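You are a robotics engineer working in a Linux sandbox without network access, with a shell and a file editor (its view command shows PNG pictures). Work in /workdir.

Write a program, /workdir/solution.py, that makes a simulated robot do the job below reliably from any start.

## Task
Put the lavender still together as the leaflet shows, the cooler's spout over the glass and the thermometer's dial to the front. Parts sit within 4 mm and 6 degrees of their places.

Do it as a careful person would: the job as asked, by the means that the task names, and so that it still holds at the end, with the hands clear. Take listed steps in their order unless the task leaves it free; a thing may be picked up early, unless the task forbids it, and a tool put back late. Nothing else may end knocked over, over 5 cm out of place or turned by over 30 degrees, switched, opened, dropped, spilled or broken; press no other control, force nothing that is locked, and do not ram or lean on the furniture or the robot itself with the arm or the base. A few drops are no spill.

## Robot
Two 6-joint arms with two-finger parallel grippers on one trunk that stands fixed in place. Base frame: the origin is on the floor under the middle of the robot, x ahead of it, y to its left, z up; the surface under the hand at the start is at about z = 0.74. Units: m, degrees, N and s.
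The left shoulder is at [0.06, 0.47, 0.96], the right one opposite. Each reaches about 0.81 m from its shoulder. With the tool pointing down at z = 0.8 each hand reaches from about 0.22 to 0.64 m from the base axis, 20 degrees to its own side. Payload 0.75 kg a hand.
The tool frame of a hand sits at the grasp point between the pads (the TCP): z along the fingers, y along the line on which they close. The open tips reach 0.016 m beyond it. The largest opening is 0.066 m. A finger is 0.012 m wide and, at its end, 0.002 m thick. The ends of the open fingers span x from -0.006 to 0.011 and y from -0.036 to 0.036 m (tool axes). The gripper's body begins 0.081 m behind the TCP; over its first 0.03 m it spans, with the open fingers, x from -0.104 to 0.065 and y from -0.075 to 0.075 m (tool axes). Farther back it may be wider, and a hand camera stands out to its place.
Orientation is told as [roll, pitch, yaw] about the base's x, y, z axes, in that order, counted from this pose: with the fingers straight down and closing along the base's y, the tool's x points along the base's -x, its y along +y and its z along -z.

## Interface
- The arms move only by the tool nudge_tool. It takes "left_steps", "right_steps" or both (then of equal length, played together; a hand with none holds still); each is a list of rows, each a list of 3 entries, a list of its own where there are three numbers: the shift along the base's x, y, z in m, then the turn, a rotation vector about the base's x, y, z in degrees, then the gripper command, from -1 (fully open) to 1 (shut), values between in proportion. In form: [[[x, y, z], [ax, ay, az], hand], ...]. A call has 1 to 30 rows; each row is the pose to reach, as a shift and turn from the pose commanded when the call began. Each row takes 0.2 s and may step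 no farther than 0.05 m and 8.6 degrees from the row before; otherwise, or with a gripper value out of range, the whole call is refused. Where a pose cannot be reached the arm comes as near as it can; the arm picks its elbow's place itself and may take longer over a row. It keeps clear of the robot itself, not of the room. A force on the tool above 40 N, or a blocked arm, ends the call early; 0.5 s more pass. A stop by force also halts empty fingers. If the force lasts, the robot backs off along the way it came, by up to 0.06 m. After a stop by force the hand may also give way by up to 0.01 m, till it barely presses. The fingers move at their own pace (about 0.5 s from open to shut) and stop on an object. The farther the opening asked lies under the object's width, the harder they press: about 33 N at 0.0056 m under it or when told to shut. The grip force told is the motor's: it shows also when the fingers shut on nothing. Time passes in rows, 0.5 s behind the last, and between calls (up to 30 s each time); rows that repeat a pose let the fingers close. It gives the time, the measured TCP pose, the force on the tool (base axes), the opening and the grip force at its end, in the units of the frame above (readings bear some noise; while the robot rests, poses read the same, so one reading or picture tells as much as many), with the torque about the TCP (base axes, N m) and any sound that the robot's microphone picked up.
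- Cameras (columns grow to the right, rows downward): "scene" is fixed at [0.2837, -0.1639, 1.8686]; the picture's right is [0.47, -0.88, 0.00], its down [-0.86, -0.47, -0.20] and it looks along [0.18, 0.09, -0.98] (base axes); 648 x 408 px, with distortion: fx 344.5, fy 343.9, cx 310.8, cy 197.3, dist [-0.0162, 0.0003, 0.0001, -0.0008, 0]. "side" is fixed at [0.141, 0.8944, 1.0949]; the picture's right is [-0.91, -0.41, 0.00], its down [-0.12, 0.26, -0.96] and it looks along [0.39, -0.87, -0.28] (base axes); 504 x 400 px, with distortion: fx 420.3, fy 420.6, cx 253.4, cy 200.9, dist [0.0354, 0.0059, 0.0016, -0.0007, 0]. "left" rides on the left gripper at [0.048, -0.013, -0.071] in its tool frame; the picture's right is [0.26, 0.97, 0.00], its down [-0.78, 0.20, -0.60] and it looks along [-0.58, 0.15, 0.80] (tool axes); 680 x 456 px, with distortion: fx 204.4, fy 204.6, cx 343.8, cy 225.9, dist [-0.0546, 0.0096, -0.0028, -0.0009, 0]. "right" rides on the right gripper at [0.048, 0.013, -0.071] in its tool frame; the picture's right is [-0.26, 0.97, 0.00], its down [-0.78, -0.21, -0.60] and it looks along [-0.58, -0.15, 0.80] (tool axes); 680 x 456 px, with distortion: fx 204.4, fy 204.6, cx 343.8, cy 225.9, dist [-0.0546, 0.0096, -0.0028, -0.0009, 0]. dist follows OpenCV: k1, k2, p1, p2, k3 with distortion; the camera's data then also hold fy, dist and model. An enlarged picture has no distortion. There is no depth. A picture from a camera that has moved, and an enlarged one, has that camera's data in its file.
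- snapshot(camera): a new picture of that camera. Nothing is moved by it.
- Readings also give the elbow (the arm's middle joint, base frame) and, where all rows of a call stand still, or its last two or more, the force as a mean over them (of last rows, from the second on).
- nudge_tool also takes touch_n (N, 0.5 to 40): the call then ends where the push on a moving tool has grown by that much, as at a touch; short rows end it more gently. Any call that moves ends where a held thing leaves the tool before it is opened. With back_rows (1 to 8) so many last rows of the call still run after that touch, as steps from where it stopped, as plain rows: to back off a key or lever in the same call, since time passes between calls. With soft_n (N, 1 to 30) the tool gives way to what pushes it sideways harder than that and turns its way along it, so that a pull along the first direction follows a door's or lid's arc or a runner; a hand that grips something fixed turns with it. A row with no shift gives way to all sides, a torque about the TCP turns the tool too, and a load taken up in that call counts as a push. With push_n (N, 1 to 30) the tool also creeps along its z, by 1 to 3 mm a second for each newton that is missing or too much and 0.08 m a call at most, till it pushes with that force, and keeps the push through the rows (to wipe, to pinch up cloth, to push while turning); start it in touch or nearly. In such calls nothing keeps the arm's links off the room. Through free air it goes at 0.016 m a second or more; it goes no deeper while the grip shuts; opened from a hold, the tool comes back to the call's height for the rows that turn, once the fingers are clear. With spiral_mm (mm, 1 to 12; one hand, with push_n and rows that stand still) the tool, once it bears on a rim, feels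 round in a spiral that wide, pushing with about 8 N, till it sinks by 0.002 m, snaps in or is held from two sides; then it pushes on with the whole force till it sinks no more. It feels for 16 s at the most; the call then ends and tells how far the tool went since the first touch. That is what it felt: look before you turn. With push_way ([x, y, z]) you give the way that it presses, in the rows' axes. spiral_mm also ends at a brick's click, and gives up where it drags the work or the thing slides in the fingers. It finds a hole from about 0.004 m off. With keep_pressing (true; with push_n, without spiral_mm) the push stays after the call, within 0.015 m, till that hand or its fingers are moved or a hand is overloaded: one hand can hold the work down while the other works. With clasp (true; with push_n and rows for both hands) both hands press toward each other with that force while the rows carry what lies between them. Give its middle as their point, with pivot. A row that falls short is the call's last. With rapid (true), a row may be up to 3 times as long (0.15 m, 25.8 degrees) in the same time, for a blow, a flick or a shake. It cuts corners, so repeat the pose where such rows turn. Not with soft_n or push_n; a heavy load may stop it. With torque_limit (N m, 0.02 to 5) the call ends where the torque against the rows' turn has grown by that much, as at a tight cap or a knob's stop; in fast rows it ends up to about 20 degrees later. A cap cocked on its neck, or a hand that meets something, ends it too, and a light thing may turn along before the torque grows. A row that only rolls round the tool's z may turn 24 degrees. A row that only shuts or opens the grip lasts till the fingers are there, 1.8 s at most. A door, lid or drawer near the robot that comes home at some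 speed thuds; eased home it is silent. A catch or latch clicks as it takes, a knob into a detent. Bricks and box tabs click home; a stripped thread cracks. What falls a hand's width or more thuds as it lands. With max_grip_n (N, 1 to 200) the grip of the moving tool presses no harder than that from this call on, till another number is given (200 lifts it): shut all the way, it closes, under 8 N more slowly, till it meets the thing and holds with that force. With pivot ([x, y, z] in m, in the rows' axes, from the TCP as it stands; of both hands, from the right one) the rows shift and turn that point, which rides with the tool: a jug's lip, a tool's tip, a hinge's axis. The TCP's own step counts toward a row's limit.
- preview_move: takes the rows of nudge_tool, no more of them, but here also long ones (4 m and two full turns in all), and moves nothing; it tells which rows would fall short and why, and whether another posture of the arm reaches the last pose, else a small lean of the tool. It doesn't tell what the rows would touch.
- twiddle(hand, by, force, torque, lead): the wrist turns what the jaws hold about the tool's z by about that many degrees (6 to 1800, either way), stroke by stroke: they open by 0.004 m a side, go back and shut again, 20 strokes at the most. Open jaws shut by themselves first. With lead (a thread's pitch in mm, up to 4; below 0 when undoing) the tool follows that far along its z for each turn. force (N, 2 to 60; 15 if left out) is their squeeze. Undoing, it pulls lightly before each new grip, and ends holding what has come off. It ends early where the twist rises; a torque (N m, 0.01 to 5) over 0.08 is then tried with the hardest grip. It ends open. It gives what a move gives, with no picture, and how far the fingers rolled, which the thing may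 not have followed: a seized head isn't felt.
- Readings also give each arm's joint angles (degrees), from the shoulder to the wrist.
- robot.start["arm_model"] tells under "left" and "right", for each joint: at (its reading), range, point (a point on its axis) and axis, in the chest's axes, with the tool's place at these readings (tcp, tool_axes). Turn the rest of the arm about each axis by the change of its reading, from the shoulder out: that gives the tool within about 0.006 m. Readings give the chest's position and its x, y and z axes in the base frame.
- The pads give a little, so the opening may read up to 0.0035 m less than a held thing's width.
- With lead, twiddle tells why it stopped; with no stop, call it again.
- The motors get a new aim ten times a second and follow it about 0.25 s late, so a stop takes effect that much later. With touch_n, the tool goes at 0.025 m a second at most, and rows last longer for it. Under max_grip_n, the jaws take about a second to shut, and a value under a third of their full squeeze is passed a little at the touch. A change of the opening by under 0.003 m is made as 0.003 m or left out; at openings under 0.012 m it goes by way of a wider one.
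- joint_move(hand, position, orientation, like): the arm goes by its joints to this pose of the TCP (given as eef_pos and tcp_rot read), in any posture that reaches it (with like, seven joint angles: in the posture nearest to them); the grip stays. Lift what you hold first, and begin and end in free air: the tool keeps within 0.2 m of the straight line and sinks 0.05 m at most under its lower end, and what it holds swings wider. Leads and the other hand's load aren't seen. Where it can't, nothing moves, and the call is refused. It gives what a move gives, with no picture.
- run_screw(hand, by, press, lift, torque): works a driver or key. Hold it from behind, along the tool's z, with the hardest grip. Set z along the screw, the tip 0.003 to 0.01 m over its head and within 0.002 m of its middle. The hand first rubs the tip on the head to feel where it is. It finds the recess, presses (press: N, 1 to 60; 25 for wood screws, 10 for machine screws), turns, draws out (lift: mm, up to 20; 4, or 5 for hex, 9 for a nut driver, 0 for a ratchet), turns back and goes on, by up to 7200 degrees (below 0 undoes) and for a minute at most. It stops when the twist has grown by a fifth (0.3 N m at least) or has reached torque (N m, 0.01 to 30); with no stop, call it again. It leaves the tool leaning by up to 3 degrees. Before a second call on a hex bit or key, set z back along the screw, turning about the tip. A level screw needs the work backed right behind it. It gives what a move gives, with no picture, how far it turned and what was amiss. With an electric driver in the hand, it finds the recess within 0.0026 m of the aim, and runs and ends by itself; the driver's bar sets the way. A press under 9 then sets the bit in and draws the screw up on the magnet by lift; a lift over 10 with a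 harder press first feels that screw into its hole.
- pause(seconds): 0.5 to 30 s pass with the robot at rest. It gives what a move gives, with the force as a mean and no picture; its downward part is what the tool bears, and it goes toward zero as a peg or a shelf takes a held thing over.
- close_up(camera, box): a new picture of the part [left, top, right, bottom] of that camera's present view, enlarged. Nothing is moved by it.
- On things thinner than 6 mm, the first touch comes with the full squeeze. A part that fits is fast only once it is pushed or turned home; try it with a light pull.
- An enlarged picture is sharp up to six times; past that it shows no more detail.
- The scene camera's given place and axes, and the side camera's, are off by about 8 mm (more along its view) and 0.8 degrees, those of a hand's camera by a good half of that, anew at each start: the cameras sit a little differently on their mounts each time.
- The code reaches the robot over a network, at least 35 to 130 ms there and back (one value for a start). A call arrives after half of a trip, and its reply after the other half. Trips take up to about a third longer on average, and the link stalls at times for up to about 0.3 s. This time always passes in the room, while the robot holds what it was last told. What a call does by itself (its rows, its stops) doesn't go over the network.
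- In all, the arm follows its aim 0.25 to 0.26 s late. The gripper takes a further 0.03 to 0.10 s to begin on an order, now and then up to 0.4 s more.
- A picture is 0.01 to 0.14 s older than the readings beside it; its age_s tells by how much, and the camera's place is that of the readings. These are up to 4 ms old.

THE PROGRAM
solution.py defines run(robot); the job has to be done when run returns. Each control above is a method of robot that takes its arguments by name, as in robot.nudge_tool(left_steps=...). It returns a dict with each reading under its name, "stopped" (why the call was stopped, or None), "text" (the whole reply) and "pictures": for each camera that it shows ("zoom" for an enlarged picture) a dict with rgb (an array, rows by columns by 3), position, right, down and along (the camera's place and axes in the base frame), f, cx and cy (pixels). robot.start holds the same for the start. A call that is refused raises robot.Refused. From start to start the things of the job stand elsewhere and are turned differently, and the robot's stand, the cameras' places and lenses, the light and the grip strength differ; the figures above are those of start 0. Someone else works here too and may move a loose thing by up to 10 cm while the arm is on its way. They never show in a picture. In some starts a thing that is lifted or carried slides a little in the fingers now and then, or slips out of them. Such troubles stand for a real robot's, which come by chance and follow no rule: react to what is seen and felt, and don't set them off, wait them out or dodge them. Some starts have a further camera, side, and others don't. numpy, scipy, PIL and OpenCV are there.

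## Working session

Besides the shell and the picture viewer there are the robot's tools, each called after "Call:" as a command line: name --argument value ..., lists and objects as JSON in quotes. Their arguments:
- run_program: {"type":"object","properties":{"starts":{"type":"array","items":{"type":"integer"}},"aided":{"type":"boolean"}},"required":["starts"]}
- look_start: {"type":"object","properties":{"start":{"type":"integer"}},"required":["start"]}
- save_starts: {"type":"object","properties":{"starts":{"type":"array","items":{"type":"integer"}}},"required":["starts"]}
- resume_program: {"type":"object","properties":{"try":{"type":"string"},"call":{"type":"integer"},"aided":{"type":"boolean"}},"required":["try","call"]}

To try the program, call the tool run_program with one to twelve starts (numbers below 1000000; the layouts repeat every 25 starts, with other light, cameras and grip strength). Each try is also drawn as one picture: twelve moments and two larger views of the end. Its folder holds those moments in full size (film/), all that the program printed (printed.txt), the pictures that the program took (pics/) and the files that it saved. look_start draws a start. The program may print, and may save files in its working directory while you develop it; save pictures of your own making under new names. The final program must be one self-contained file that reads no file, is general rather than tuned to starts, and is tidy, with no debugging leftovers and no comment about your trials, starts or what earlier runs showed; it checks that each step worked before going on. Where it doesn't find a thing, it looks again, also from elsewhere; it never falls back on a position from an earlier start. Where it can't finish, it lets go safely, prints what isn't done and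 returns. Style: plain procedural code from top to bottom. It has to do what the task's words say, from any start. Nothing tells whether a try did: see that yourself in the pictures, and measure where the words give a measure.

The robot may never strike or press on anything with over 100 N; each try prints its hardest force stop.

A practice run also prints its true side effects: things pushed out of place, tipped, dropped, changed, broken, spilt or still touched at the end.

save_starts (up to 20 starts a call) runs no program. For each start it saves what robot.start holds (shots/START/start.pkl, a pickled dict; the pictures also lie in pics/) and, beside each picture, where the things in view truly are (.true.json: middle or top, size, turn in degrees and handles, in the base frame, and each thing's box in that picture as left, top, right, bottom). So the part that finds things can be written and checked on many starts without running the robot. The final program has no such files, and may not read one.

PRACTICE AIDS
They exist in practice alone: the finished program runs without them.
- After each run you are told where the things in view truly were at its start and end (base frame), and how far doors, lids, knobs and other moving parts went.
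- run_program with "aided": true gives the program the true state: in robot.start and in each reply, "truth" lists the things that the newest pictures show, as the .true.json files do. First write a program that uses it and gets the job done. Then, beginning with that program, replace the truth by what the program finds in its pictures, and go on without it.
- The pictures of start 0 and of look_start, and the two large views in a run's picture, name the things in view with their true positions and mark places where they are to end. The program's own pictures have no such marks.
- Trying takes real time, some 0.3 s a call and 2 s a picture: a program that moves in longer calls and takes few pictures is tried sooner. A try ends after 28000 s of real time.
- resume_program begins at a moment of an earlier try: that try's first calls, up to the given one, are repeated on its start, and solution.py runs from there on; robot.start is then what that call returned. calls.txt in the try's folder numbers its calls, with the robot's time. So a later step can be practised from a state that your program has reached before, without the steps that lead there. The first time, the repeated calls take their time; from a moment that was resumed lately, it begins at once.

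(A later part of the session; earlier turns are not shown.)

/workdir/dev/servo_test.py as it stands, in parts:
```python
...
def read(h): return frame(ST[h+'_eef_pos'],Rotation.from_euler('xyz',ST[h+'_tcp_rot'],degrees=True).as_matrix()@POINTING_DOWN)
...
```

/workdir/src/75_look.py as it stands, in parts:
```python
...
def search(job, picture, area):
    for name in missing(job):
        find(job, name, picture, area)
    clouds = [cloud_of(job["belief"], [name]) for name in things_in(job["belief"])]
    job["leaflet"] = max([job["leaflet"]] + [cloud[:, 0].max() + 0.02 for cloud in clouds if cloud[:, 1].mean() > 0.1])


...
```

Call:
run_program --starts '[86,87,88,89]' --aided true

```text
start 86: the program ran to its end; ended at 2365 s after 1179 calls; force stops 0; side effects: none; picture: runs/029_start86/film.png
truly, at the start (base frame, m): spirit burner middle [0.664, 0.413, 0.761], turned -83.0 degrees; stove ring middle [0.457, 0.411, 0.769], turned -76.0 degrees; still pot middle [0.404, 0.263, 0.784], turned 6.0 degrees; still column middle [0.587, 0.427, 0.765], turned -98.0 degrees; lavender sieve middle [0.505, -0.47, 0.771], turned -93.0 degrees; onion dome middle [0.592, 0.224, 0.783], turned -97.0 degrees; catch glass middle [0.575, -0.471, 0.766], turned -62.0 degrees; cooler pedestal middle [0.562, -0.366, 0.777], turned -111.0 degrees; cooler bucket middle [0.393, -0.247, 0.782], turned -59.0 degrees; cooling coil middle [0.52, -0.284, 0.792], turned -84.0 degrees; swan neck pipe middle [0.732, -0.312, 0.821], turned -64.0 degrees; dial thermometer middle [0.674, -0.195, 0.788], turned -64.0 degrees
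truly, at the end (base frame, m): spirit burner middle [0.531, 0.085, 0.777], turned -93.0 degrees; stove ring middle [0.53, 0.084, 0.785], turned -30.0 degrees; still pot middle [0.529, 0.085, 0.85], turned 90.0 degrees; still column middle [0.53, 0.085, 0.911], turned -97.0 degrees; lavender sieve middle [0.531, 0.085, 0.926], turned -41.0 degrees; onion dome middle [0.53, 0.085, 0.971], turned -87.0 degrees; catch glass middle [0.469, -0.085, 0.782], turned -52.0 degrees; cooler pedestal middle [0.53, -0.085, 0.793], turned -111.0 degrees; cooler bucket middle [0.52, -0.085, 0.867], turned -90.0 degrees; cooling coil middle [0.53, -0.085, 0.887], turned -90.0 degrees; swan neck pipe middle [0.53, 0.0, 0.994], turned -90.0 degrees; dial thermometer middle [0.53, 0.084, 1.057], turned -91.0 degrees
{'turn': -10, 'until': 'pot', 'drop': {'coil': 5}}
Mishap: the coil slipped out of the fingers
Mishap: the coil does not go down
Mishap: the coil does not go down
Mishap: the coil does not go down
Mishap: the coil does not go down
Mishap: the coil does not go down
Mishap: the coil does not go down
The still is put together.
END 1179 calls 563 pics 3535s cpu 612s

start 87: the program ran to its end; ended at 1372 s after 742 calls; force stops 0; side effects: none; picture: runs/029_start87/film.png
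truly, at the start (base frame, m): spirit burner middle [0.652, 0.339, 0.761], turned -103.0 degrees; stove ring middle [0.337, 0.319, 0.769], turned -89.0 degrees; still pot middle [0.497, 0.277, 0.784], turned 1.0 degrees; still column middle [0.51, 0.425, 0.765], turned -84.0 degrees; lavender sieve middle [0.357, -0.469, 0.771], turned -97.0 degrees; onion dome middle [0.715, 0.164, 0.783], turned -104.0 degrees; catch glass middle [0.609, -0.482, 0.766], turned -70.0 degrees; cooler pedestal middle [0.564, -0.346, 0.777], turned -124.0 degrees; cooler bucket middle [0.434, -0.272, 0.782], turned -91.0 degrees; cooling coil middle [0.549, -0.249, 0.792], turned -83.0 degrees; swan neck pipe middle [0.648, -0.288, 0.821], turned -89.0 degrees; dial thermometer middle [0.646, -0.158, 0.788], turned -89.0 degrees; pipe rest middle [0.648, -0.271, 0.79], turned -89.0 degrees
truly, at the end (base frame, m): spirit burner middle [0.531, 0.084, 0.777], turned -113.0 degrees; stove ring middle [0.531, 0.085, 0.785], turned -30.0 degrees; still pot middle [0.531, 0.085, 0.85], turned -90.0 degrees; still column middle [0.531, 0.085, 0.911], turned -74.0 degrees; lavender sieve middle [0.531, 0.084, 0.926], turned -67.0 degrees; onion dome middle [0.531, 0.086, 0.971], turned -104.0 degrees; catch glass middle [0.469, -0.084, 0.782], turned -60.0 degrees; cooler pedestal middle [0.531, -0.085, 0.793], turned -124.0 degrees; cooler bucket middle [0.521, -0.085, 0.867], turned -90.0 degrees; cooling coil middle [0.532, -0.084, 0.887], turned -91.0 degrees; swan neck pipe middle [0.531, 0.0, 0.994], turned -90.0 degrees; dial thermometer middle [0.531, 0.086, 1.057], turned -91.0 degrees
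{'turn': -10, 'until': 'pot', 'drop': {'coil': 5}}
Mishap: the coil slipped out of the fingers
The still is put together.
END 742 calls 366 pics 2055s cpu 382s

start 88: the program ran to its end; ended at 1473 s after 854 calls; force stops 0; side effects: none; picture: runs/029_start88/film.png
truly, at the start (base frame, m): spirit burner middle [0.696, 0.414, 0.761], turned -86.0 degrees; stove ring middle [0.343, 0.415, 0.769], turned -123.0 degrees; still pot middle [0.448, 0.246, 0.784], turned -7.0 degrees; still column middle [0.591, 0.432, 0.765], turned -119.0 degrees; lavender sieve middle [0.579, -0.406, 0.771], turned -123.0 degrees; onion dome middle [0.633, 0.22, 0.783], turned -115.0 degrees; catch glass middle [0.589, -0.484, 0.766], turned -90.0 degrees; cooler pedestal middle [0.56, -0.26, 0.777], turned -110.0 degrees; cooler bucket middle [0.381, -0.255, 0.782], turned -71.0 degrees; cooling coil middle [0.432, -0.371, 0.792], turned -82.0 degrees; swan neck pipe middle [0.712, -0.249, 0.821], turned -75.0 degrees; dial thermometer middle [0.679, -0.122, 0.788], turned -75.0 degrees
truly, at the end (base frame, m): spirit burner middle [0.531, 0.085, 0.777], turned -136.0 degrees; stove ring middle [0.53, 0.085, 0.785], turned -90.0 degrees; still pot middle [0.53, 0.085, 0.85], turned -90.0 degrees; still column middle [0.531, 0.085, 0.911], turned -119.0 degrees; lavender sieve middle [0.532, 0.085, 0.926], turned -61.0 degrees; onion dome middle [0.532, 0.085, 0.971], turned -116.0 degrees; catch glass middle [0.469, -0.084, 0.782], turned -77.0 degrees; cooler pedestal middle [0.53, -0.085, 0.793], turned -100.0 degrees; cooler bucket middle [0.519, -0.084, 0.867], turned -90.0 degrees; cooling coil middle [0.53, -0.083, 0.887], turned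 -89.0 degrees; swan neck pipe middle [0.701, -0.208, 0.759], turned -81.0 degrees; dial thermometer middle [0.678, -0.122, 0.788], turned -76.0 degrees
{'turn': 10, 'until': 'pot', 'drop': {'coil': 9}}
Mishap: the pot is not where it should be
Mishap: the pot slipped out of the fingers
Mishap: the coil slipped out of the fingers
Mishap: could not find the sieve
Mishap: could not find the sieve
Mishap: the pipe is not where it should be
Mishap: there is no way to move the pipe
Mishap: there is no way to move the pipe
Mishap: there is no way to move the pipe
Mishap: there is no way to move the pipe
Mishap: there is no way to move the pipe
Mishap: there is no way to move the pipe
Not in place: pipe, dial
END 854 calls 470 pics 2197s cpu 427s

start 89: the program ran to its end; ended at 1194 s after 687 calls; force stops 0; side effects: none; picture: runs/029_start89/film.png
truly, at the start (base frame, m): spirit burner middle [0.617, 0.305, 0.761], turned -88.0 degrees; stove ring middle [0.404, 0.436, 0.769], turned -111.0 degrees; still pot middle [0.433, 0.261, 0.784], turned -20.0 degrees; still column middle [0.654, 0.385, 0.765], turned -102.0 degrees; lavender sieve middle [0.5, -0.425, 0.771], turned -89.0 degrees; onion dome middle [0.671, 0.185, 0.783], turned -89.0 degrees; catch glass middle [0.571, -0.43, 0.766], turned -111.0 degrees; cooler pedestal middle [0.493, -0.353, 0.777], turned -91.0 degrees; cooler bucket middle [0.459, -0.249, 0.782], turned -102.0 degrees; cooling coil middle [0.38, -0.394, 0.792], turned -73.0 degrees; swan neck pipe middle [0.665, -0.372, 0.821], turned -81.0 degrees; dial thermometer middle [0.643, -0.243, 0.788], turned -81.0 degrees; pipe rest middle [0.662, -0.355, 0.79], turned -81.0 degrees
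truly, at the end (base frame, m): spirit burner middle [0.531, 0.084, 0.777], turned -91.0 degrees; stove ring middle [0.531, 0.084, 0.785], turned -90.0 degrees; still pot middle [0.53, 0.085, 0.85], turned -90.0 degrees; still column middle [0.53, 0.084, 0.911], turned -111.0 degrees; onion dome middle [0.53, 0.084, 0.971], turned -99.0 degrees; catch glass middle [0.47, -0.085, 0.782], turned -104.0 degrees; cooler pedestal middle [0.53, -0.084, 0.793], turned -101.0 degrees; cooler bucket middle [0.519, -0.085, 0.867], turned -90.0 degrees; cooling coil middle [0.529, -0.084, 0.887], turned -89.0 degrees; swan neck pipe middle [0.529, 0.0, 0.994], turned -90.0 degrees; dial thermometer middle [0.53, 0.085, 1.057], turned -91.0 degrees
{'turn': 10, 'until': 'pot', 'drop': {'coil': 7}}
Mishap: the stove is not where it should be
Mishap: the coil slipped out of the fingers
The still is put together.
END 687 calls 347 pics 1778s cpu 287s
```

```bash
cd /workdir; awk '/take pipe/{f=1} f' runs/029_start88/log.txt | cut -c1-170 | head -70
```

```text
[735 1833s] take pipe
   plan right 2.5 az51 t56 r50 -> az36 t56 r50 dome [537.3  82.6 913.3]
   look406 right boa146:78 res67:87 dia39:68 | tool [-0.2  0.1 -0.2]
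     refind 129 near 0.83 far 0.83
       pipe at [ 695.9 -170.7    0.2] tilt 0.2 yaw 15 | est-true [ 5.  -3.9 -0.7] foot 16 tilt 0 yaw 15.0
   glide miss [ 0.3  0.  -0.2] F [9.8, 0.8, -1.8]
   settle 0: 0.3,-0.2 -> 0.3,-0.2  trim [0.0, 0.0, 0.0, 0.0, 0.0, 0.0]
   look407 right boa123:86 res66:85 dia44:64 | tool [ 0.  -0.4  0.1]
     refind 146 near 0.82 far 0.82
       pipe at [ 695.8 -170.8    0.2] tilt 0.2 yaw 15 | est-true [ 4.9 -3.9 -0.7] foot 16 tilt 0 yaw 15.0
   glide miss [-1.9 -0.1  1.3] F [3.9, 1.1, -0.2]
   settle 2: 1.9,1.4 -> 0.4,-1.3  trim [0.01, 0.21, -0.2, -0.06, 0.0, -0.06]
   look408 right boa84:84 res76:85 dia49:60 | tool [-0.2  0.   0. ]
     refind 174 near 0.82 far 0.81
       pipe at [ 695.8 -170.8    0.2] tilt 0.2 yaw 15 | est-true [ 5.1 -3.9 -0.7] foot 16 tilt 0 yaw 15.0
   settle 1: 0.2,-1.4 -> 0.8,-0.6  trim [0.01, 0.17, -0.19, -0.03, 0.01, -0.17]
   opening 0.0 -> 11.2 force 33.0
   glide miss [-0.5 -0.  -5.4] F [9.6, 1.0, -3.7]
   look409 right boa107:84 res72:86 dia40:68 | tool [-0.1 -0.3 -0.1]
     refind 130 near 0.83 far 0.83 inhand [ 0.2 -0.4 -0.5] [-1.7 -0.6  1. ]
       pipe at [ 697.3 -168.3   30.9] tilt 1.2 yaw 13 | est-true [ 4.  -4.4 -0.4] foot 44 tilt 1 yaw 13.0
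[748 1858s] put pipe
   look410 right boa58:85 res8:88 pot53:75 dom96:62 | tool [ 0.1 -0.   0.5]
   look411 left pot48:81 buc48:85 col80:80 coi28:85 dom116:77 dia14:87 | tool [ 0.1 -0.2  0.1]
     refind FAILED 318 near 0.11 far 0.13 inhand [ 0. -0.  0.] [0. 0. 0.]
       pipe at [538.8  83.6 207.7] tilt 0.2 yaw -1 | est-true [ 18.4 -27.7   5.4] foot 172 tilt 40 yaw 27.0
   look412 right boa58:85 res8:87 pot53:73 dom96:62 | tool [-0.1 -0.   0.1]
   look413 left pot48:82 buc49:85 col80:80 coi28:85 dom116:78 dia14:88 | tool [ 0.1  0.  -0. ]
     refind FAILED 313 near 0.12 far 0.12 inhand [ 0. -0.  0.] [0. 0. 0.]
       pipe at [538.8  83.5 207.8] tilt 0.2 yaw -1 | est-true [ 18.3 -27.7   5.5] foot 172 tilt 40 yaw 27.0
   MISHAP 753 the pipe is not where it should be
[753 1872s] free_hands
[753 1872s] put pipe
   look414 right boa100:85 res75:86 dia37:67 | tool [-0.1 -0.2  0.2]
     refind FAILED 130 near 0.20 far 0.28 FAR inhand [ 0. -0.  0.] [0. 0. 0.]
       pipe at [ 695.7 -168.9   40.4] tilt 0.1 yaw 15 | est-true [ 24.  -24.2   5.5] foot 5 tilt 40 yaw 42.0
   look415 right boa100:85 res75:85 dia37:67 | tool [0.1 0.1 0.2]
     refind 126 near 0.27 far 0.37 FAR inhand [4.  0.7 2.1] [-8.4 20.   1.9]
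       pipe at [ 679.4 -129.3   69.1] tilt 18.6 yaw 26 | est-true [24.7 -0.   5.2] foot 5 tilt 40 yaw 42.0
   glide miss [0.9 0.3 1. ] F [9.4, 2.9, -0.4]
   settle 0: 1.4,1.1 -> 1.4,1.1  trim [0.01, 0.17, -0.19, -0.03, 0.01, -0.17]
   look416 right boa50:74 res98:81 | tool [0.1 0.  0.5]
     refind 133 near 0.38 far 0.52 FAR inhand [ 0.4 -1.   4.4] [-0.8 19.8  1.4]
       pipe at [ 667.9 -143.7   58.1] tilt 15.5 yaw 27 | est-true [21.2 14.  -0.6] foot 20 tilt 35 yaw 24.0
   glide miss [-0.3  0.9 -0.2] F [-7.5, -4.1, -1.7]
   settle 0: 1.4,-0.5 -> 1.4,-0.5  trim [0.01, 0.17, -0.19, -0.03, 0.01, -0.17]
   look417 right res185:83 | tool [-0.1  0.1 -0. ]
     refind 123 near 0.50 far 0.56 FAR inhand [-13.8  -0.6   5.8] [4.3 8.3 1.7]
       pipe at [ 681.6 -170.4   17.7] tilt 8.8 yaw 18 | est-true [25.5  3.4 -5.3] foot 19 tilt 28 yaw 12.0
   glide miss [0.  0.7 0.6] F [-5.2, -2.8, -1.7]
   settle 0: 1.4,1.0 -> 1.4,1.0  trim [0.01, 0.17, -0.19, -0.03, 0.01, -0.17]
   glide miss [ 2.4 -0.6  5.5] F [-4.8, -2.8, 1.7]
   settle 2: 4.1,6.2 -> 2.2,3.9 FAIL trim [0.12, 0.25, 0.04, -0.05, 0.05, -0.71]
   look418 right res273:83 | tool [ 0.1  0.3 -0.5]
     refind 126 near 0.52 far 0.54 inhand [-0.8  0.1  0.4] [1.5 3.  0.4]
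       pipe at [ 691.  -166.7    5.3] tilt 3.3 yaw 15 | est-true [29.5  0.9 -6.3] foot 19 tilt 29 yaw 11.0
   lower False
   glide miss [-0.9 -0.1 -3.5] F [7.7, 4.6, -2.5]
   look419 right res228:86 | tool [0.2 0.  0.1]
     refind 129 near 0.51 far 0.52 inhand [-0.3  0.1  0.2] [ 0.1  0.8 -0.4]
       pipe at [ 688.7 -166.    37.7] tilt 4.0 yaw 16 | est-true [29.8  1.2 -5.9] foot 50 tilt 28 yaw 11.0
   glide miss [-1.3  0.3 -1.1] F [2.3, 2.3, -3.0]
   settle 1: 2.3,-1.7 -> 1.1,1.8  trim [-0.02, 0.03, -0.07, -0.07, -0.02, -0.07]
   look420 right res284:86 | tool [ 0.2 -0.   0.1]
     refind 137 near 0.50 far 0.50 inhand [-0.8  0.1  0.6] [ 0.4  0.7 -0.3]
       pipe at [ 695.1 -170.4   37.3] tilt 0.4 yaw 15 | est-true [30.3  0.  -5.3] foot 58 tilt 26 yaw 10.0
   glide miss [-1.5 -0.4 -0.1] F [-6.3, -4.5, -1.2]
   settle 0: 1.7,-0.6 -> 1.7,-0.6  trim [-0.02, 0.03, -0.07, -0.07, -0.02, -0.07]
   look421 right res314:87 | tool [-0.   0.   0.1]
     refind 136 near 0.52 far 0.53 inhand [-0.3  0.1  0.4] [ 0.4  0.7 -0.2]
```

```bash
cd /workdir; awk '/INJECT drop coil/{f=1} f&&/take sieve/{exit} f' runs/029_start86/log.txt | grep -v "look[0-9]\|settle\|glide" | cut -c1-150 | head -130
```

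```text
   INJECT drop coil 5 coil at [ 525.3 -274.8   77.2] tilt 0.5 yaw 7 | est-true [3.4 1.8 0.8] foot 77 tilt 1 yaw 6.0
   opening 30.4 -> 30.3 force 0.1
[383 1011s] forget coil
   MISHAP 383 the coil slipped out of the fingers
[383 1011s] free_hands
   opening 20.0 -> 20.0 force 0.1
   opening 66.0 -> 65.5 force 0.2
[387 1021s] look_over
   look_over gla292:62 ped66:55 sto296:29 pot416:77 buc480:66 col219:65
[390 1024s] take_stock
   find coil True coil at [ 504.8 -250.8   25.3] tilt 90.3 yaw 170 | est-true [ 7.3 -1.4 -3. ] foot -11 tilt 90 yaw -51.0
[396 1053s] go_to_see
   find coil True coil at [ 497.4 -243.5   26.9] tilt 90.3 yaw -175 | est-true [-0.   6.  -1.3] foot -11 tilt 90 yaw -51.0
[403 1096s] search_with_hands
   seated coil False [ -37.1 -161.2  -68. ]
[403 1097s] resting_places coil
[403 1132s] take coil
   plan right 4.8 az-34 t42 r-14 -> az-69 t50 r0 None [ 520. -320.  740.]
     refind 218 near 0.52 far 0.52
       coil at [ 498.7 -243.2   27.1] tilt 90.4 yaw -175 | est-true [ 1.4  6.4 -1.3] foot -11 tilt 90 yaw -51.0
     refind 271 near 0.51 far 0.51
       coil at [ 498.6 -243.1   27.6] tilt 90.5 yaw -175 | est-true [ 1.3  6.6 -0.9] foot -11 tilt 90 yaw -51.0
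     refind 349 near 0.57 far 0.57
       coil at [ 498.8 -243.2   27.7] tilt 90.4 yaw -175 | est-true [ 1.4  6.5 -0.6] foot -11 tilt 90 yaw -51.0
   opening 0.0 -> 53.4 force 25.6
     refind 346 near 0.58 far 0.59 inhand [ 0.   0.5 -0.2] [-0.1 -0.2  0.1]
       coil at [ 497.6 -244.8   60.2] tilt 90.4 yaw -175 | est-true [ 0.5  6.9 -0.1] foot 21 tilt 90 yaw -51.0
[414 1172s] put coil
     refind 343 near 0.57 far 0.56 inhand [-0.1  0.1 -0. ] [ 0.1  0.2 -0. ]
       coil at [ 519.1 -319.7   40.4] tilt 0.5 yaw -0 | est-true [4.6 3.3 5. ] foot 35 tilt 1 yaw 177.0
     refind 346 near 0.56 far 0.56 inhand [ 0.  0. -0.] [ 0.  0. -0.]
       coil at [ 519.8 -320.2   34.6] tilt 0.2 yaw -0 | est-true [4.9 2.7 5.2] foot 29 tilt 0 yaw 177.0
     refind 346 near 0.57 far 0.57 inhand [-0.   0.   0.1] [ 0.  -0.1  0. ]
       coil at [ 518.9 -320.3    7.3] tilt 0.5 yaw -0 | est-true [4.3 2.9 5.9] foot 1 tilt 1 yaw 177.0
     refind 345 near 0.58 far 0.56 inhand [-0.4  0.  -0.5] [ 0.3  0.8 -0.1]
       coil at [ 521.5 -319.4    5.3] tilt 0.3 yaw 0 | est-true [4.6 2.4 5.8] foot 0 tilt 0 yaw 179.0
   lower False
     refind 335 near 0.57 far 0.57 inhand [-0.  0. -0.] [ 0.1  0.1 -0. ]
       coil at [ 519.7 -321.1   35.2] tilt 0.6 yaw -0 | est-true [4.2 3.1 4.7] foot 30 tilt 1 yaw 178.0
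     refind 333 near 0.57 far 0.56 inhand [ 0.  0. -0.] [ 0.1 -0.  -0. ]
       coil at [ 519.7 -321.    35.1] tilt 0.6 yaw -0 | est-true [4.2 3.2 4.6] foot 30 tilt 1 yaw 178.0
     refind 342 near 0.55 far 0.55 inhand [-0. -0. -0.] [ 0.  -0.   0.1]
       coil at [ 520.5 -320.5    7.4] tilt 0.1 yaw -0 | est-true [4.5 2.6 5. ] foot 2 tilt 1 yaw 179.0
     refind 349 near 0.56 far 0.55 inhand [-0.1 -0.  -0.1] [ 0.1  0.5 -0. ]
       coil at [ 521.4 -320.3    5. ] tilt 0.2 yaw 0 | est-true [4.4 2.5 5.5] foot 0 tilt 0 yaw 179.0
   lower False
     refind 351 near 0.56 far 0.56 inhand [-0.  -0.   0.1] [-0.   0.2 -0. ]
       coil at [ 519.1 -322.1   34.9] tilt 0.9 yaw 0 | est-true [4.9 3.2 5.4] foot 29 tilt 1 yaw 179.0
     refind 352 near 0.57 far 0.57 inhand [-0.  0.  0.] [-0.   0.1 -0. ]
       coil at [ 522.  -319.5   34.8] tilt 0.2 yaw -0 | est-true [4.8 2.4 5.4] foot 30 tilt 0 yaw 179.0
     refind 351 near 0.55 far 0.55 inhand [ 0.  -0.  -0.1] [ 0.  -0.1  0.1]
       coil at [ 521.8 -319.4    7. ] tilt 0.0 yaw -0 | est-true [4.8 2.6 4.6] foot 2 tilt 0 yaw 179.0
     refind 341 near 0.55 far 0.55 inhand [-0.2  0.  -0.1] [ 0.1  0.4 -0.1]
       coil at [ 523.4 -318.4    5. ] tilt 0.2 yaw 0 | est-true [4.4 2.5 4.6] foot 0 tilt 0 yaw 180.0
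   lower False
     refind 347 near 0.55 far 0.54 inhand [-0.   0.   0.1] [-0.   0.3 -0. ]
       coil at [ 521.4 -320.4   35.3] tilt 0.5 yaw 0 | est-true [4.8 2.8 4.8] foot 30 tilt 1 yaw 179.0
     refind 353 near 0.54 far 0.53 inhand [0. 0. 0.] [-0.1  0.1 -0.1]
       coil at [ 517.5 -319.2   32.2] tilt 0.4 yaw 0 | est-true [4.8 3.  4.8] foot 27 tilt 1 yaw 179.0
     refind 347 near 0.55 far 0.54 inhand [-0. -0. -0.] [-0.  -0.2 -0.1]
       coil at [ 517.8 -318.7    8.1] tilt 0.2 yaw 0 | est-true [4.8 2.4 4.6] foot 3 tilt 0 yaw 179.0
     refind 351 near 0.55 far 0.55 inhand [-0.1  0.  -0.1] [ 0.1  0.6 -0.1]
       coil at [ 520.8 -318.     4.9] tilt 0.1 yaw 0 | est-true [4.7 2.8 5.4] foot 0 tilt 0 yaw 180.0
   lower False
     refind 350 near 0.54 far 0.55 inhand [-0.  0.  0.] [-0.   0.2 -0. ]
       coil at [ 518.7 -320.6   35.2] tilt 0.6 yaw 0 | est-true [4.1 2.8 4.7] foot 30 tilt 1 yaw 180.0
     refind 347 near 0.55 far 0.55 inhand [-0.  0.  0.] [-0.1  0.  -0.1]
       coil at [ 518.8 -320.6   35.2] tilt 0.6 yaw 1 | est-true [4.2 2.8 4.8] foot 30 tilt 1 yaw 180.0
     refind 344 near 0.54 far 0.55 inhand [-0. -0.  0.] [-0.1  0.  -0. ]
       coil at [ 518.1 -321.6    7. ] tilt 0.3 yaw 0 | est-true [4.3 2.6 4.5] foot 2 tilt 1 yaw 180.0
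     refind 358 near 0.56 far 0.56 inhand [-0.3  0.  -0.1] [ 0.1  0.8 -0.3]
       coil at [ 521.2 -320.7    5. ] tilt 0.1 yaw 0 | est-true [5.2 2.2 5.5] foot 0 tilt 0 yaw 180.0
   lower False
   MISHAP 465 the coil does not go down
[465 1316s] free_hands
[465 1316s] put coil
     refind 353 near 0.57 far 0.57 inhand [ 0.  -0.1 -0.1] [ 0.  -0.1  0. ]
       coil at [ 497.8 -243.6   66.5] tilt 90.1 yaw -175 | est-true [0.4 5.9 0.5] foot 28 tilt 90 yaw -51.0
     refind 350 near 0.57 far 0.58 inhand [ 0. -0.  0.] [-0.   0.1  0. ]
       coil at [ 498.3 -243.6   62.3] tilt 90.2 yaw -175 | est-true [0.8 6.  0.2] foot 24 tilt 90 yaw -51.0
     refind 352 near 0.55 far 0.55 inhand [ 0. -0.  0.] [-0.1 -0.   0. ]
       coil at [ 497.8 -244.4   33.7] tilt 90.2 yaw -174 | est-true [ 1.3  6.1 -0.5] foot -5 tilt 90 yaw -51.0
     refind 347 near 0.53 far 0.54 inhand [ 0.1 -0.  -0.2] [-0.1 -0.4  0.1]
       coil at [ 499.3 -243.4   27.4] tilt 90.0 yaw -176 | est-true [1.1 6.4 0.4] foot -11 tilt 90 yaw -51.0
   lower True
   opening 66.0 -> 66.0 force 0.1
     refind 217 near 0.31 far 0.54 FAR
       coil at [ 494.8 -246.3   26.3] tilt 90.1 yaw -177 | est-true [ 0.9  6.6 -0.8] foot -12 tilt 90 yaw -51.0
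[478 1365s] look_over
   look_over gla293:61 ped64:56 sto298:26 pot418:78 buc482:67 col213:65
[481 1368s] take_stock
   seated coil False [ -40.3 -164.   -66.9]
[482 1370s] resting_places coil
[482 1397s] take coil
   plan right 4.7 az-32 t42 r-15 -> az-69 t50 r0 None [ 520. -320.  740.]
     refind 220 near 0.52 far 0.52
       coil at [ 494.6 -246.3   27.7] tilt 89.9 yaw -177 | est-true [0.6 6.6 0.8] foot -12 tilt 90 yaw -51.0
     refind 266 near 0.51 far 0.51
       coil at [ 494.7 -246.2   27.5] tilt 90.2 yaw -177 | est-true [0.7 6.7 0.3] foot -12 tilt 90 yaw -51.0
     refind 341 near 0.58 far 0.57
       coil at [ 495.1 -246.3   27.1] tilt 90.2 yaw -177 | est-true [ 1.   6.5 -0.1] foot -12 tilt 90 yaw -51.0
   opening 0.0 -> 54.3 force 26.2
     refind 340 near 0.59 far 0.59 inhand [ 0.3 -0.9  0.5] [-0.1  0.4  0.5]
       coil at [ 495.2 -247.5   59.2] tilt 90.7 yaw -177 | est-true [0.5 6.7 0.5] foot 19 tilt 90 yaw -52.0
[492 1437s] put coil
     refind 349 near 0.58 far 0.58 inhand [-0.1  0.1  0.1] [0.3 0.3 0.2]
       coil at [ 519.6 -320.5   40.5] tilt 0.3 yaw -0 | est-true [4.9 2.4 5.1] foot 35 tilt 0 yaw 172.0
     refind 337 near 0.57 far 0.58 inhand [-0.   0.  -0.1] [ 0.1 -0.   0.1]
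       coil at [ 519.9 -321.    35. ] tilt 0.2 yaw -0 | est-true [5.  3.1 5.5] foot 29 tilt 1 yaw 172.0
     refind 343 near 0.56 far 0.57 inhand [-0.   0.   0.1] [ 0.1 -0.   0.1]
       coil at [ 519.6 -320.7    7. ] tilt 0.5 yaw -0 | est-true [5.1 3.5 5.6] foot 1 tilt 1 yaw 172.0
     refind 344 near 0.57 far 0.56 inhand [-0.1  0.   0. ] [0.2 0.8 0.1]
       coil at [ 521.9 -319.6    5.6] tilt 0.3 yaw 0 | est-true [5.  3.1 6.1] foot 0 tilt 0 yaw 173.0
   lower False
     refind 353 near 0.58 far 0.58 inhand [0.  0.  0.1] [0.1 0.2 0.1]
       coil at [ 520.1 -320.4   35.8] tilt 0.8 yaw 0 | est-true [4.9 2.5 5.4] foot 30 tilt 1 yaw 173.0
     refind 348 near 0.58 far 0.58 inhand [-0.   0.   0.1] [0.1 0.1 0.1]
       coil at [ 520.3 -320.4   35.7] tilt 0.8 yaw 0 | est-true [5.  2.4 5.3] foot 30 tilt 1 yaw 173.0
     refind 353 near 0.57 far 0.56 inhand [-0.   0.  -0.1] [ 0.2 -0.1  0. ]
       coil at [ 519.7 -320.9    7.5] tilt 0.3 yaw -0 | est-true [5.  3.3 5.1] foot 2 tilt 1 yaw 173.0
     refind 347 near 0.55 far 0.56 inhand [-0.2 -0.  -0.2] [ 0.1  0.6 -0.1]
       coil at [ 522.2 -319.9    5.1] tilt 0.2 yaw 0 | est-true [5.1 2.9 5.7] foot 0 tilt 0 yaw 173.0
   lower False
     refind 351 near 0.55 far 0.55 inhand [-0.   0.   0.1] [-0.   0.4  0. ]
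       coil at [ 520.6 -321.7   35.8] tilt 0.4 yaw -0 | est-true [5.  3.3 5.3] foot 30 tilt 1 yaw 173.0
     refind 346 near 0.55 far 0.54 inhand [-0. -0.  0.] [-0.  0. -0.]
       coil at [ 520.7 -321.7   35.7] tilt 0.4 yaw 0 | est-true [5.  3.3 5.2] foot 30 tilt 1 yaw 173.0
     refind 344 near 0.54 far 0.55 inhand [ 0.  -0.  -0.1] [ 0.1 -0.3  0. ]
       coil at [ 521.3 -320.8    6.9] tilt 0.4 yaw -0 | est-true [5.5 3.4 5.4] foot 1 tilt 1 yaw 173.0
     refind 348 near 0.54 far 0.55 inhand [-0.1  0.  -0. ] [ 0.1  0.8 -0. ]
```

```bash
cd /workdir; python3 dev/relook.py 029_start88 - 408 409 410 411; sed -n '746,753p' runs/029_start88/calls.txt | cut -c1-420; awk '/take coil/{n++} n>=7&&/take sieve/{exit} n>=7' runs/029_start86/log.txt | grep -v "look[0-9]\|settle\|glide" | cut -c1-150 | tail -75 | head -50
```

```text
746 1261.2 s nudge_tool
747 1264.0 s nudge_tool
748 1264.0 s snapshot
749 1270.3 s nudge_tool
750 1270.4 s snapshot
751 1270.6 s close_up
752 1271.4 s snapshot
753 1271.6 s close_up
[875 2661s] put coil
     refind 225 near 0.73 far 0.74 inhand [0.  0.  0.1] [ 0.   0.1 -0. ]
       coil at [ 520.8 -319.9   43.3] tilt 0.3 yaw -0 | est-true [ 4.7  2.9 -0.2] foot 43 tilt 0 yaw 136.0
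     refind 225 near 0.72 far 0.74 inhand [-0. -0.  0.] [0. 0. 0.]
       coil at [ 521.5 -319.3   38. ] tilt 0.7 yaw -0 | est-true [ 5.1  3.2 -0.4] foot 38 tilt 0 yaw 136.0
     refind 225 near 0.72 far 0.72 inhand [-0.  0. -0.] [ 0.  -0.  -0.1]
       coil at [ 520.5 -319.7    9.2] tilt 0.5 yaw -0 | est-true [ 5.3  2.9 -0.3] foot 9 tilt 0 yaw 136.0
     refind 229 near 0.73 far 0.73 inhand [0. 0. 0.] [-0.  -0.2 -0.1]
       coil at [ 520.8 -319.9    0. ] tilt 0.2 yaw -0 | est-true [ 4.8  2.9 -0.4] foot 0 tilt 0 yaw 136.0
   lower True
   opening 66.0 -> 65.5 force 0.0
     refind 129 near 0.79 far 0.78
       coil at [ 520.5 -319.7   -0.3] tilt 0.5 yaw 2 | est-true [4.9 3.  0.3] foot 0 tilt 0 yaw 136.0
   seated coil False [ -15.8 -237.7  -95.2]
[890 2702s] take_stock
   read_turn coil at [ 521.2 -319.6   -0. ] tilt 0.1 yaw 136 | est-true [5.2 3.3 0.5] foot 0 tilt 0 yaw 136.0
   seated coil False [ -14.8 -237.7  -94.9]
[896 2723s] resting_places coil
[896 2736s] take coil
   plan right 0.7 az45 t15 r0 -> az-10 t14 r0 None [ 520. -320.  740.]
     refind 118 near 0.86 far 0.86
       coil at [ 521.  -319.9    0.1] tilt 0.1 yaw 136 | est-true [5.  3.2 0.6] foot 0 tilt 0 yaw 136.0
     refind 129 near 0.86 far 0.86
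       coil at [ 521.  -320.2    0.3] tilt 0.1 yaw 136 | est-true [4.9 2.9 0.8] foot 0 tilt 0 yaw 136.0
     refind 140 near 0.85 far 0.86
       coil at [ 521.  -320.3    0.5] tilt 0.2 yaw 135 | est-true [4.8 2.8 1.1] foot 0 tilt 0 yaw 136.0
   opening 0.0 -> 22.4 force 26.4
     refind 132 near 0.85 far 0.85 inhand [ 0.1 -1.  -0.6] [-0.6 -0.5  0.4]
       coil at [ 520.5 -319.1   33.9] tilt 0.8 yaw 135 | est-true [4.8 3.2 0.4] foot 33 tilt 1 yaw 136.0
[906 2772s] put coil
     refind 135 near 0.85 far 0.85 inhand [ 0.1 -0.  -0. ] [ 0.1 -0.1  0.1]
       coil at [ 517.3 -321.6   35.9] tilt 0.5 yaw 80 | est-true [4.7 3.7 0.4] foot 35 tilt 1 yaw 81.0
     refind 135 near 0.85 far 0.85 inhand [ 0. -0.  0.] [ 0.  -0.   0.1]
       coil at [ 521.5 -319.4   35.5] tilt 0.5 yaw 80 | est-true [5.1 3.3 1.1] foot 35 tilt 0 yaw 81.0
     refind 135 near 0.84 far 0.84 inhand [-0.1 -0.   0.1] [0.  0.1 0.1]
       coil at [ 520.9 -319.6    7.2] tilt 0.1 yaw 80 | est-true [4.9 3.4 0.8] foot 6 tilt 0 yaw 81.0
     refind 137 near 0.85 far 0.85 inhand [-0. -0. -0.] [ 0.4  0.4 -0.1]
       coil at [ 521.2 -319.3    0.9] tilt 0.1 yaw 80 | est-true [4.2 2.7 0.5] foot 0 tilt 0 yaw 82.0
   lower True
   opening 42.0 -> 42.3 force 0.1
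     refind 120 near 0.86 far 0.86
       coil at [ 521.1 -319.4    0.8] tilt 0.1 yaw 80 | est-true [5.1 2.6 1.4] foot 0 tilt 0 yaw 82.0
   seated coil False [ -14.9 -237.5  -94. ]
[918 2800s] take_stock
   opening 66.0 -> 66.0 force 0.1
   read_turn coil at [ 521.6 -319.4   -0. ] tilt 0.1 yaw 82 | est-true [5.5 2.7 0.5] foot 0 tilt 0 yaw 82.0
   seated coil False [ -14.2 -237.5  -94.9]
[924 2834s] take coil
   plan right 1.6 az102 t34 r0 -> az20 t35 r0 bucket [535.  -81.8 835. ]
     refind 101 near 0.84 far 0.83
```

View /workdir/v/a.png

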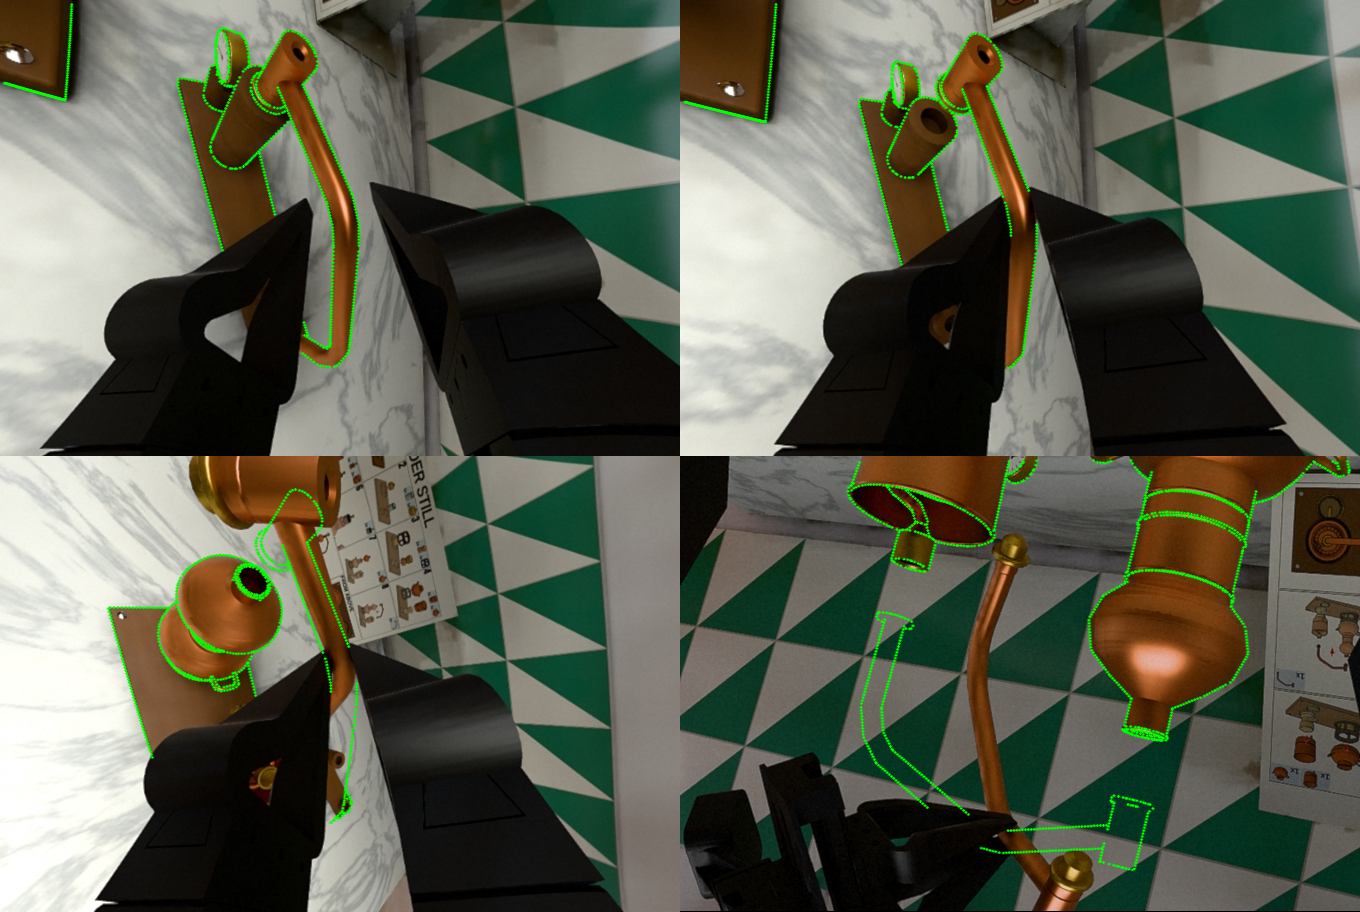

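```bash
cd /workdir; cat > dev/slides.py <<'EOF'
import re,glob,sys
import numpy as np
want=sys.argv[1]
for d in sorted(sum((glob.glob('runs/%s_start*'%r) for r in sys.argv[2:]),[])):
    try: L=open(d+'/log.txt').read().split('\n')
    except: continue
    for i,s in enumerate(L):
        m=re.search(r'\] put (\w+)',s)
        if not m or (want!='all' and m.group(1)!=want): continue
        plan=next((x for x in L[i::-1] if 'plan ' in x),'');op=next((x for x in L[i::-1] if 'opening 0.0' in x),'')
        for j in range(i+1,min(i+6,len(L))):
            if 'MISHAP' in L[j] or 'INJECT' in L[j]:
                if 'MISHAP' in L[j]: print(d[5:],m.group(1),L[j].strip())
                break
            if 'refind' in L[j]:
                v=re.findall(r'\[([^\]]*)\]',L[j])
                if len(v)<2: break
                t,r=(np.array(x.split(),float) for x in v)
                if want!='all' or np.abs(t).max()>2 or np.abs(r).max()>3 or 'FAILED' in L[j]:
                    print(d[5:],m.group(1),' '.join(plan.split()[1:6]),'F',op.split()[-1],'FAILED' if 'FAILED' in L[j] else '',t,r,re.sub(r'.*foot','foot',L[j+1]))
                break
EOF
python3 dev/slides.py pipe 019 020 022 023 027 028 029 | cut -c1-150; echo; python3 dev/slides.py all 020 022 023 027 028 029 | cut -c1-150
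```

```text
022_start27 pipe right 2.4 az43 t54 r40 F 22.1  [-0.  -0.  -0.3] [-0.3  0.1 -0.1] foot 225 tilt 1 yaw 0.0
022_start31 pipe right 2.8 az39 t54 r40 F 21.6  [ 0.2 -0.1  0.1] [-0.3 -0.1 -0.1] foot 224 tilt 1 yaw 0.0
022_start38 pipe right 2.5 az51 t56 r50 F 29.8  [ 0.4 -0.1 -0.3] [-0.6 -0.4 -0.3] foot 226 tilt 1 yaw -1.0
022_start47 pipe right 4.5 az29 t80 r-80 F 32.6  [ 0.6  0.1 -0.3] [ 0.8 -0.4  0.2] foot 222 tilt 1 yaw 1.0
023_start30 pipe right 2.4 az55 t54 r40 F 32.9  [ 0.3 -0.  -0.2] [-0.4 -0.2 -0.3] foot 226 tilt 1 yaw 0.0
023_start33 pipe right 3.1 az41 t56 r50 F 22.3  [ 0.1 -0.1  0. ] [-0.4 -0.  -0.2] foot 217 tilt 1 yaw -1.0
023_start39 pipe right 2.2 az61 t54 r40 F 32.2  [-0.  -0.1 -0.4] [-0.5  0.1 -0.2] foot 226 tilt 1 yaw 0.0
023_start40 pipe right 2.6 az52 t54 r40 F 29.1  [ 0.1 -0.1 -0.3] [-0.6  0.1 -0.5] foot 223 tilt 1 yaw 0.0
023_start41 pipe right 2.3 az47 t54 r40 F 28.7  [ 0.4 -0.  -0.7] [-0.7 -0.1 -0.5] foot 222 tilt 1 yaw 0.0
023_start42 pipe right 2.4 az58 t54 r40 F 30.3  [ 0.1 -0.1 -0.3] [-0.5 -0.1 -0.3] foot 224 tilt 1 yaw 0.0
023_start44 pipe right 3.5 az38 t80 r-80 F 28.9  [ 0.1 -0.2 -1.3] [ 3.3 -4.5 -0.4] foot 224 tilt 3 yaw 5.0
023_start45 pipe right 3.1 az46 t52 r50 F 25.8  [-0.2 -0.1 -0.4] [-0.  -0.   0.2] foot 224 tilt 1 yaw 0.0
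023_start46 pipe right 2.7 az-2 t70 r-70 F 33.0  [-0.3 -0.1  0.6] [ 0.3 -0.1  0.1] foot 226 tilt 0 yaw 0.0
023_start48 pipe right 2.3 az48 t56 r50 F 22.3  [ 0.  -0.1  0. ] [-0.4  0.1 -0.1] foot 222 tilt 1 yaw -1.0
023_start49 pipe right 2.5 az-9 t70 r-70 F 33.1  [ 0.6  0.2 -0.3] [ 2.1 -0.2 -0.1] foot 224 tilt 2 yaw 0.0
023_start61 pipe right 3.3 az36 t80 r-80 F 26.9  [ 0.9  0.2 -0.9] [ 3.  -0.4 -0.2] foot 224 tilt 4 yaw 0.0
027_start65 pipe right 2.5 az52 t54 r40 F 23.0  [ 0.1 -0.1 -0.3] [-0.6  0.  -0.4] foot 227 tilt 1 yaw 0.0
027_start66 pipe right 2.3 az48 t54 r40 F 33.3  [ 0.2  0.  -0.1] [-0.2 -0.1 -0.2] foot 223 tilt 1 yaw 0.0
027_start69 pipe right 3.5 az38 t80 r-80 F 33.3  [ 0.3 -0.  -0.6] [ 1.3 -0.   0.3] foot 225 tilt 2 yaw 0.0
027_start70 pipe right 3.3 az45 t52 r50 F 33.3  [ 0.  -0.  -0.4] [-0.6  0.1  0. ] foot 223 tilt 0 yaw -1.0
027_start71 pipe right 2.7 az-2 t70 r-70 F 31.0  [-0.  -0.1  0.2] [ 1.1 -0.   0.1] foot 225 tilt 1 yaw 0.0
027_start71 pipe right 7.6 az31 t5 r1 F 30.9  [ 0.1 -0.  -0.4] [ 0.  -0.1  0.1] foot 224 tilt 1 yaw -1.0
027_start71 pipe MISHAP 643 the left arm has no clear way
027_start71 pipe left 5.1 az-25 t11 r-10 F 30.8  [ 0.   0.  -0.1] [ 0.1 -0.1 -0.1] foot 37 tilt 90 yaw 133.0
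027_start71 pipe left 5.3 az-23 t12 r-11 F 30.5  [-0.3  0.2  0.1] [0.8 0.9 0. ] foot 227 tilt 1 yaw 1.0
027_start71 pipe left 7.2 az160 t4 r-4 F 31.3  [-1.1  0.7  0.7] [ 1.3  3.  -0.8] foot 215 tilt 2 yaw 1.0
027_start71 pipe left 6.5 az-10 t7 r-2 F 31.2  [-0.3  0.2  0.1] [ 0.4  1.3 -0.3] foot 227 tilt 0 yaw 0.0
027_start73 pipe right 2.2 az48 t56 r50 F 26.9  [-0.  -0.1 -0.2] [-0.4  0.  -0.1] foot 225 tilt 1 yaw 0.0
028_start74 pipe right 2.5 az-9 t70 r-70 F 20.0  [ 0.1  0.1 -0.2] [ 2.4 -0.2 -0.3] foot 223 tilt 2 yaw 0.0
028_start75 pipe right 2.4 az43 t54 r40 F 22.1  [ 0.4 -0.  -0.3] [-0.7 -0.1 -0.5] foot 226 tilt 1 yaw -1.0
028_start76 pipe right 2.1 az-10 t70 r-70 F 33.0  [ 0.   0.2 -0.2] [ 1.2 -0.3 -0.2] foot 222 tilt 2 yaw 1.0
028_start77 pipe right 2.4 az42 t54 r40 F 28.7  [ 0.  -0.  -0.9] [-0.6  0.2 -0.3] foot 225 tilt 1 yaw -1.0
028_start78 pipe right 4.2 az40 t80 r-80 F 31.7  [ 0.2  0.1 -0.5] [ 1.8 -0.2  0.1] foot 223 tilt 2 yaw 0.0
028_start79 pipe right 3.4 az34 t80 r-80 F 33.1  [ 0.4  0.  -0.4] [0.9 0.1 0.1] foot 224 tilt 1 yaw 0.0
028_start81 pipe right 2.9 az39 t54 r40 F 33.0  [-0. -0. -0.] [-0.3  0.1 -0.1] foot 222 tilt 1 yaw 0.0
028_start82 pipe right 2.5 az46 t54 r40 F 22.1  [ 0.  -0.1 -0.4] [-0.5 -0.  -0.3] foot 224 tilt 1 yaw 0.0
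028_start84 pipe right 3.4 az42 t60 r40 F 22.3  [ 0.3 -0.1 -1. ] [-0.8  0.3 -0.5] foot 223 tilt 1 yaw 0.0
028_start85 pipe right 2.5 az48 t54 r40 F 33.0  [-0.1 -0.1 -0.1] [-0.2  0.  -0. ] foot 223 tilt 0 yaw -1.0
029_start86 pipe right 3.3 az36 t80 r-79 F 26.3  [ 0.5  0.2 -0.7] [ 3.  -0.4 -0.3] foot 224 tilt 4 yaw 0.0
029_start87 pipe right 2.3 az52 t54 r40 F 33.1  [-0.2 -0.1  0.2] [-0.2  0.1 -0. ] foot 223 tilt 1 yaw 0.0
029_start88 pipe right 2.5 az51 t56 r50 F 33.0 FAILED [ 0. -0.  0.] [0. 0. 0.] foot 172 tilt 40 yaw 27.0
029_start88 pipe right 2.5 az51 t56 r50 F 33.0 FAILED [ 0. -0.  0.] [0. 0. 0.] foot 5 tilt 40 yaw 42.0
029_start89 pipe right 2.2 az61 t54 r40 F 25.0  [-0.  -0.1  0.4] [-0.5  0.1 -0.4] foot 225 tilt 1 yaw -1.0

020_start26 burner MISHAP 85 the burner slipped out of the fingers
020_start26 coil MISHAP 289 the coil slipped out of the fingers
020_start34 rest MISHAP 477 the rest slipped out of the fingers
022_start47 rest right 6.0 az-10 t59 r0 F 33.5  [ 6.3 -0.1  1.6] [-0.4 -0.3  1.5] foot 7 tilt 2 yaw 19.0
023_start30 stove left 1.1 az-59 t14 r0 F 32.8  [-0.3 -0.1  2.3] [ 0.3 -1.8  1.5] foot 72 tilt 1 yaw 58.0
023_start41 glass right 0.7 az29 t14 r0 F 29.2  [ 1.  -0.   2.4] [ 0.  -1.5  0. ] foot 42 tilt 2 yaw -4.0
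023_start44 pipe right 3.5 az38 t80 r-80 F 28.9  [ 0.1 -0.2 -1.3] [ 3.3 -4.5 -0.4] foot 224 tilt 3 yaw 5.0
023_start61 sieve MISHAP 382 the sieve slipped out of the fingers
027_start62 pot left 1.6 az41 t25 r0 F 33.4  [ 0.4 -0.1  2.5] [0.6 0.5 1.8] foot 96 tilt 0 yaw 6.0
027_start64 bucket right 1.1 az51 t15 r0 F 27.9  [ 0.8 -0.2  2.3] [-1.  -1.2 -0.3] foot 114 tilt 2 yaw -8.0
027_start66 dial left 5.7 az169 t9 r0 F 33.4  [-0.1  0.3 -0.9] [ 2.   3.1 -0.3] foot 319 tilt 4 yaw 80.0
027_start70 stove MISHAP 189 the stove slipped out of the fingers
027_start71 pipe MISHAP 643 the left arm has no clear way
028_start74 rest right 2.1 az20 t39 r0 F 20.5  [ 0.2 -0.1 -0.2] [ 0.1 -3.4  0.2] foot 15 tilt 4 yaw -21.0
028_start75 sieve left 1.5 az-101 t30 r-1 F 22.2  [ 0.4 -0.2 -3.2] [ 0.1 -0.2 -0.1] foot 216 tilt 1 yaw 10.0
028_start76 sieve left 1.5 az-100 t50 r0 F 32.9  [ 1.7 -0.1 -2.3] [0.8 0.9 1. ] foot 223 tilt 2 yaw 64.0
028_start77 column left 0.7 az-49 t24 r0 F 29.3  [2.9 0.  4. ] [ 0.5 -2.1 -0.2] foot 176 tilt 3 yaw -1.0
028_start77 coil right 5.5 az1 t9 r-9 F 29.3 FAILED [ 0. -0.  0.] [0. 0. 0.] foot -5 tilt 61 yaw 163.0
028_start77 coil right 4.7 az-21 t28 r-27 F 28.7  [  6.3   0.9 -10.1] [ -0.3 -21.3  -1.8] foot 37 tilt 22 yaw 46.0
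028_start77 coil left 3.5 az-102 t37 r-21 F 29.5 FAILED [-0.  0. -0.] [0. 0. 0.] foot -10 tilt 62 yaw 20.0
028_start78 sieve left 1.5 az-101 t30 r0 F 31.4  [3.2 0.1 4.3] [ 0.5 -0.6 -0.3] foot 208 tilt 1 yaw 75.0
028_start81 coil MISHAP 356 the coil slipped out of the fingers
028_start81 column left 0.7 az-39 t25 r0 F 33.1  [ 1.9 -0.   3.6] [-0.3 -1.   0.1] foot 176 tilt 1 yaw -1.0
028_start83 coil right 2.3 az146 t30 r4 F 32.8  [ 0.2 -0.2 -1. ] [-1.1 -9.7 -1.2] foot 37 tilt 10 yaw 4.0
028_start84 rest right 4.0 az51 t54 r0 F 22.6  [-0.3 -0.1 -0.6] [ 1.   5.2 -0.6] foot 0 tilt 6 yaw 1.0
028_start84 rest right 4.0 az70 t54 r0 F 22.9  [0.7 0.  0.8] [ 3.3  5.9 -1.4] foot 0 tilt 6 yaw -16.0
029_start87 sieve left 1.6 az-90 t29 r0 F 33.1  [1.7 0.  2.8] [ 0.3  0.3 -0.2] foot 212 tilt 1 yaw 23.0
029_start88 pipe right 2.5 az51 t56 r50 F 33.0 FAILED [ 0. -0.  0.] [0. 0. 0.] foot 172 tilt 40 yaw 27.0
029_start88 pipe right 2.5 az51 t56 r50 F 33.0 FAILED [ 0. -0.  0.] [0. 0. 0.] foot 5 tilt 40 yaw 42.0
029_start89 pot left 1.5 az19 t25 r0 F 25.1  [1.3 0.  3.8] [0.8 0.5 2. ] foot 91 tilt 1 yaw -3.0
```

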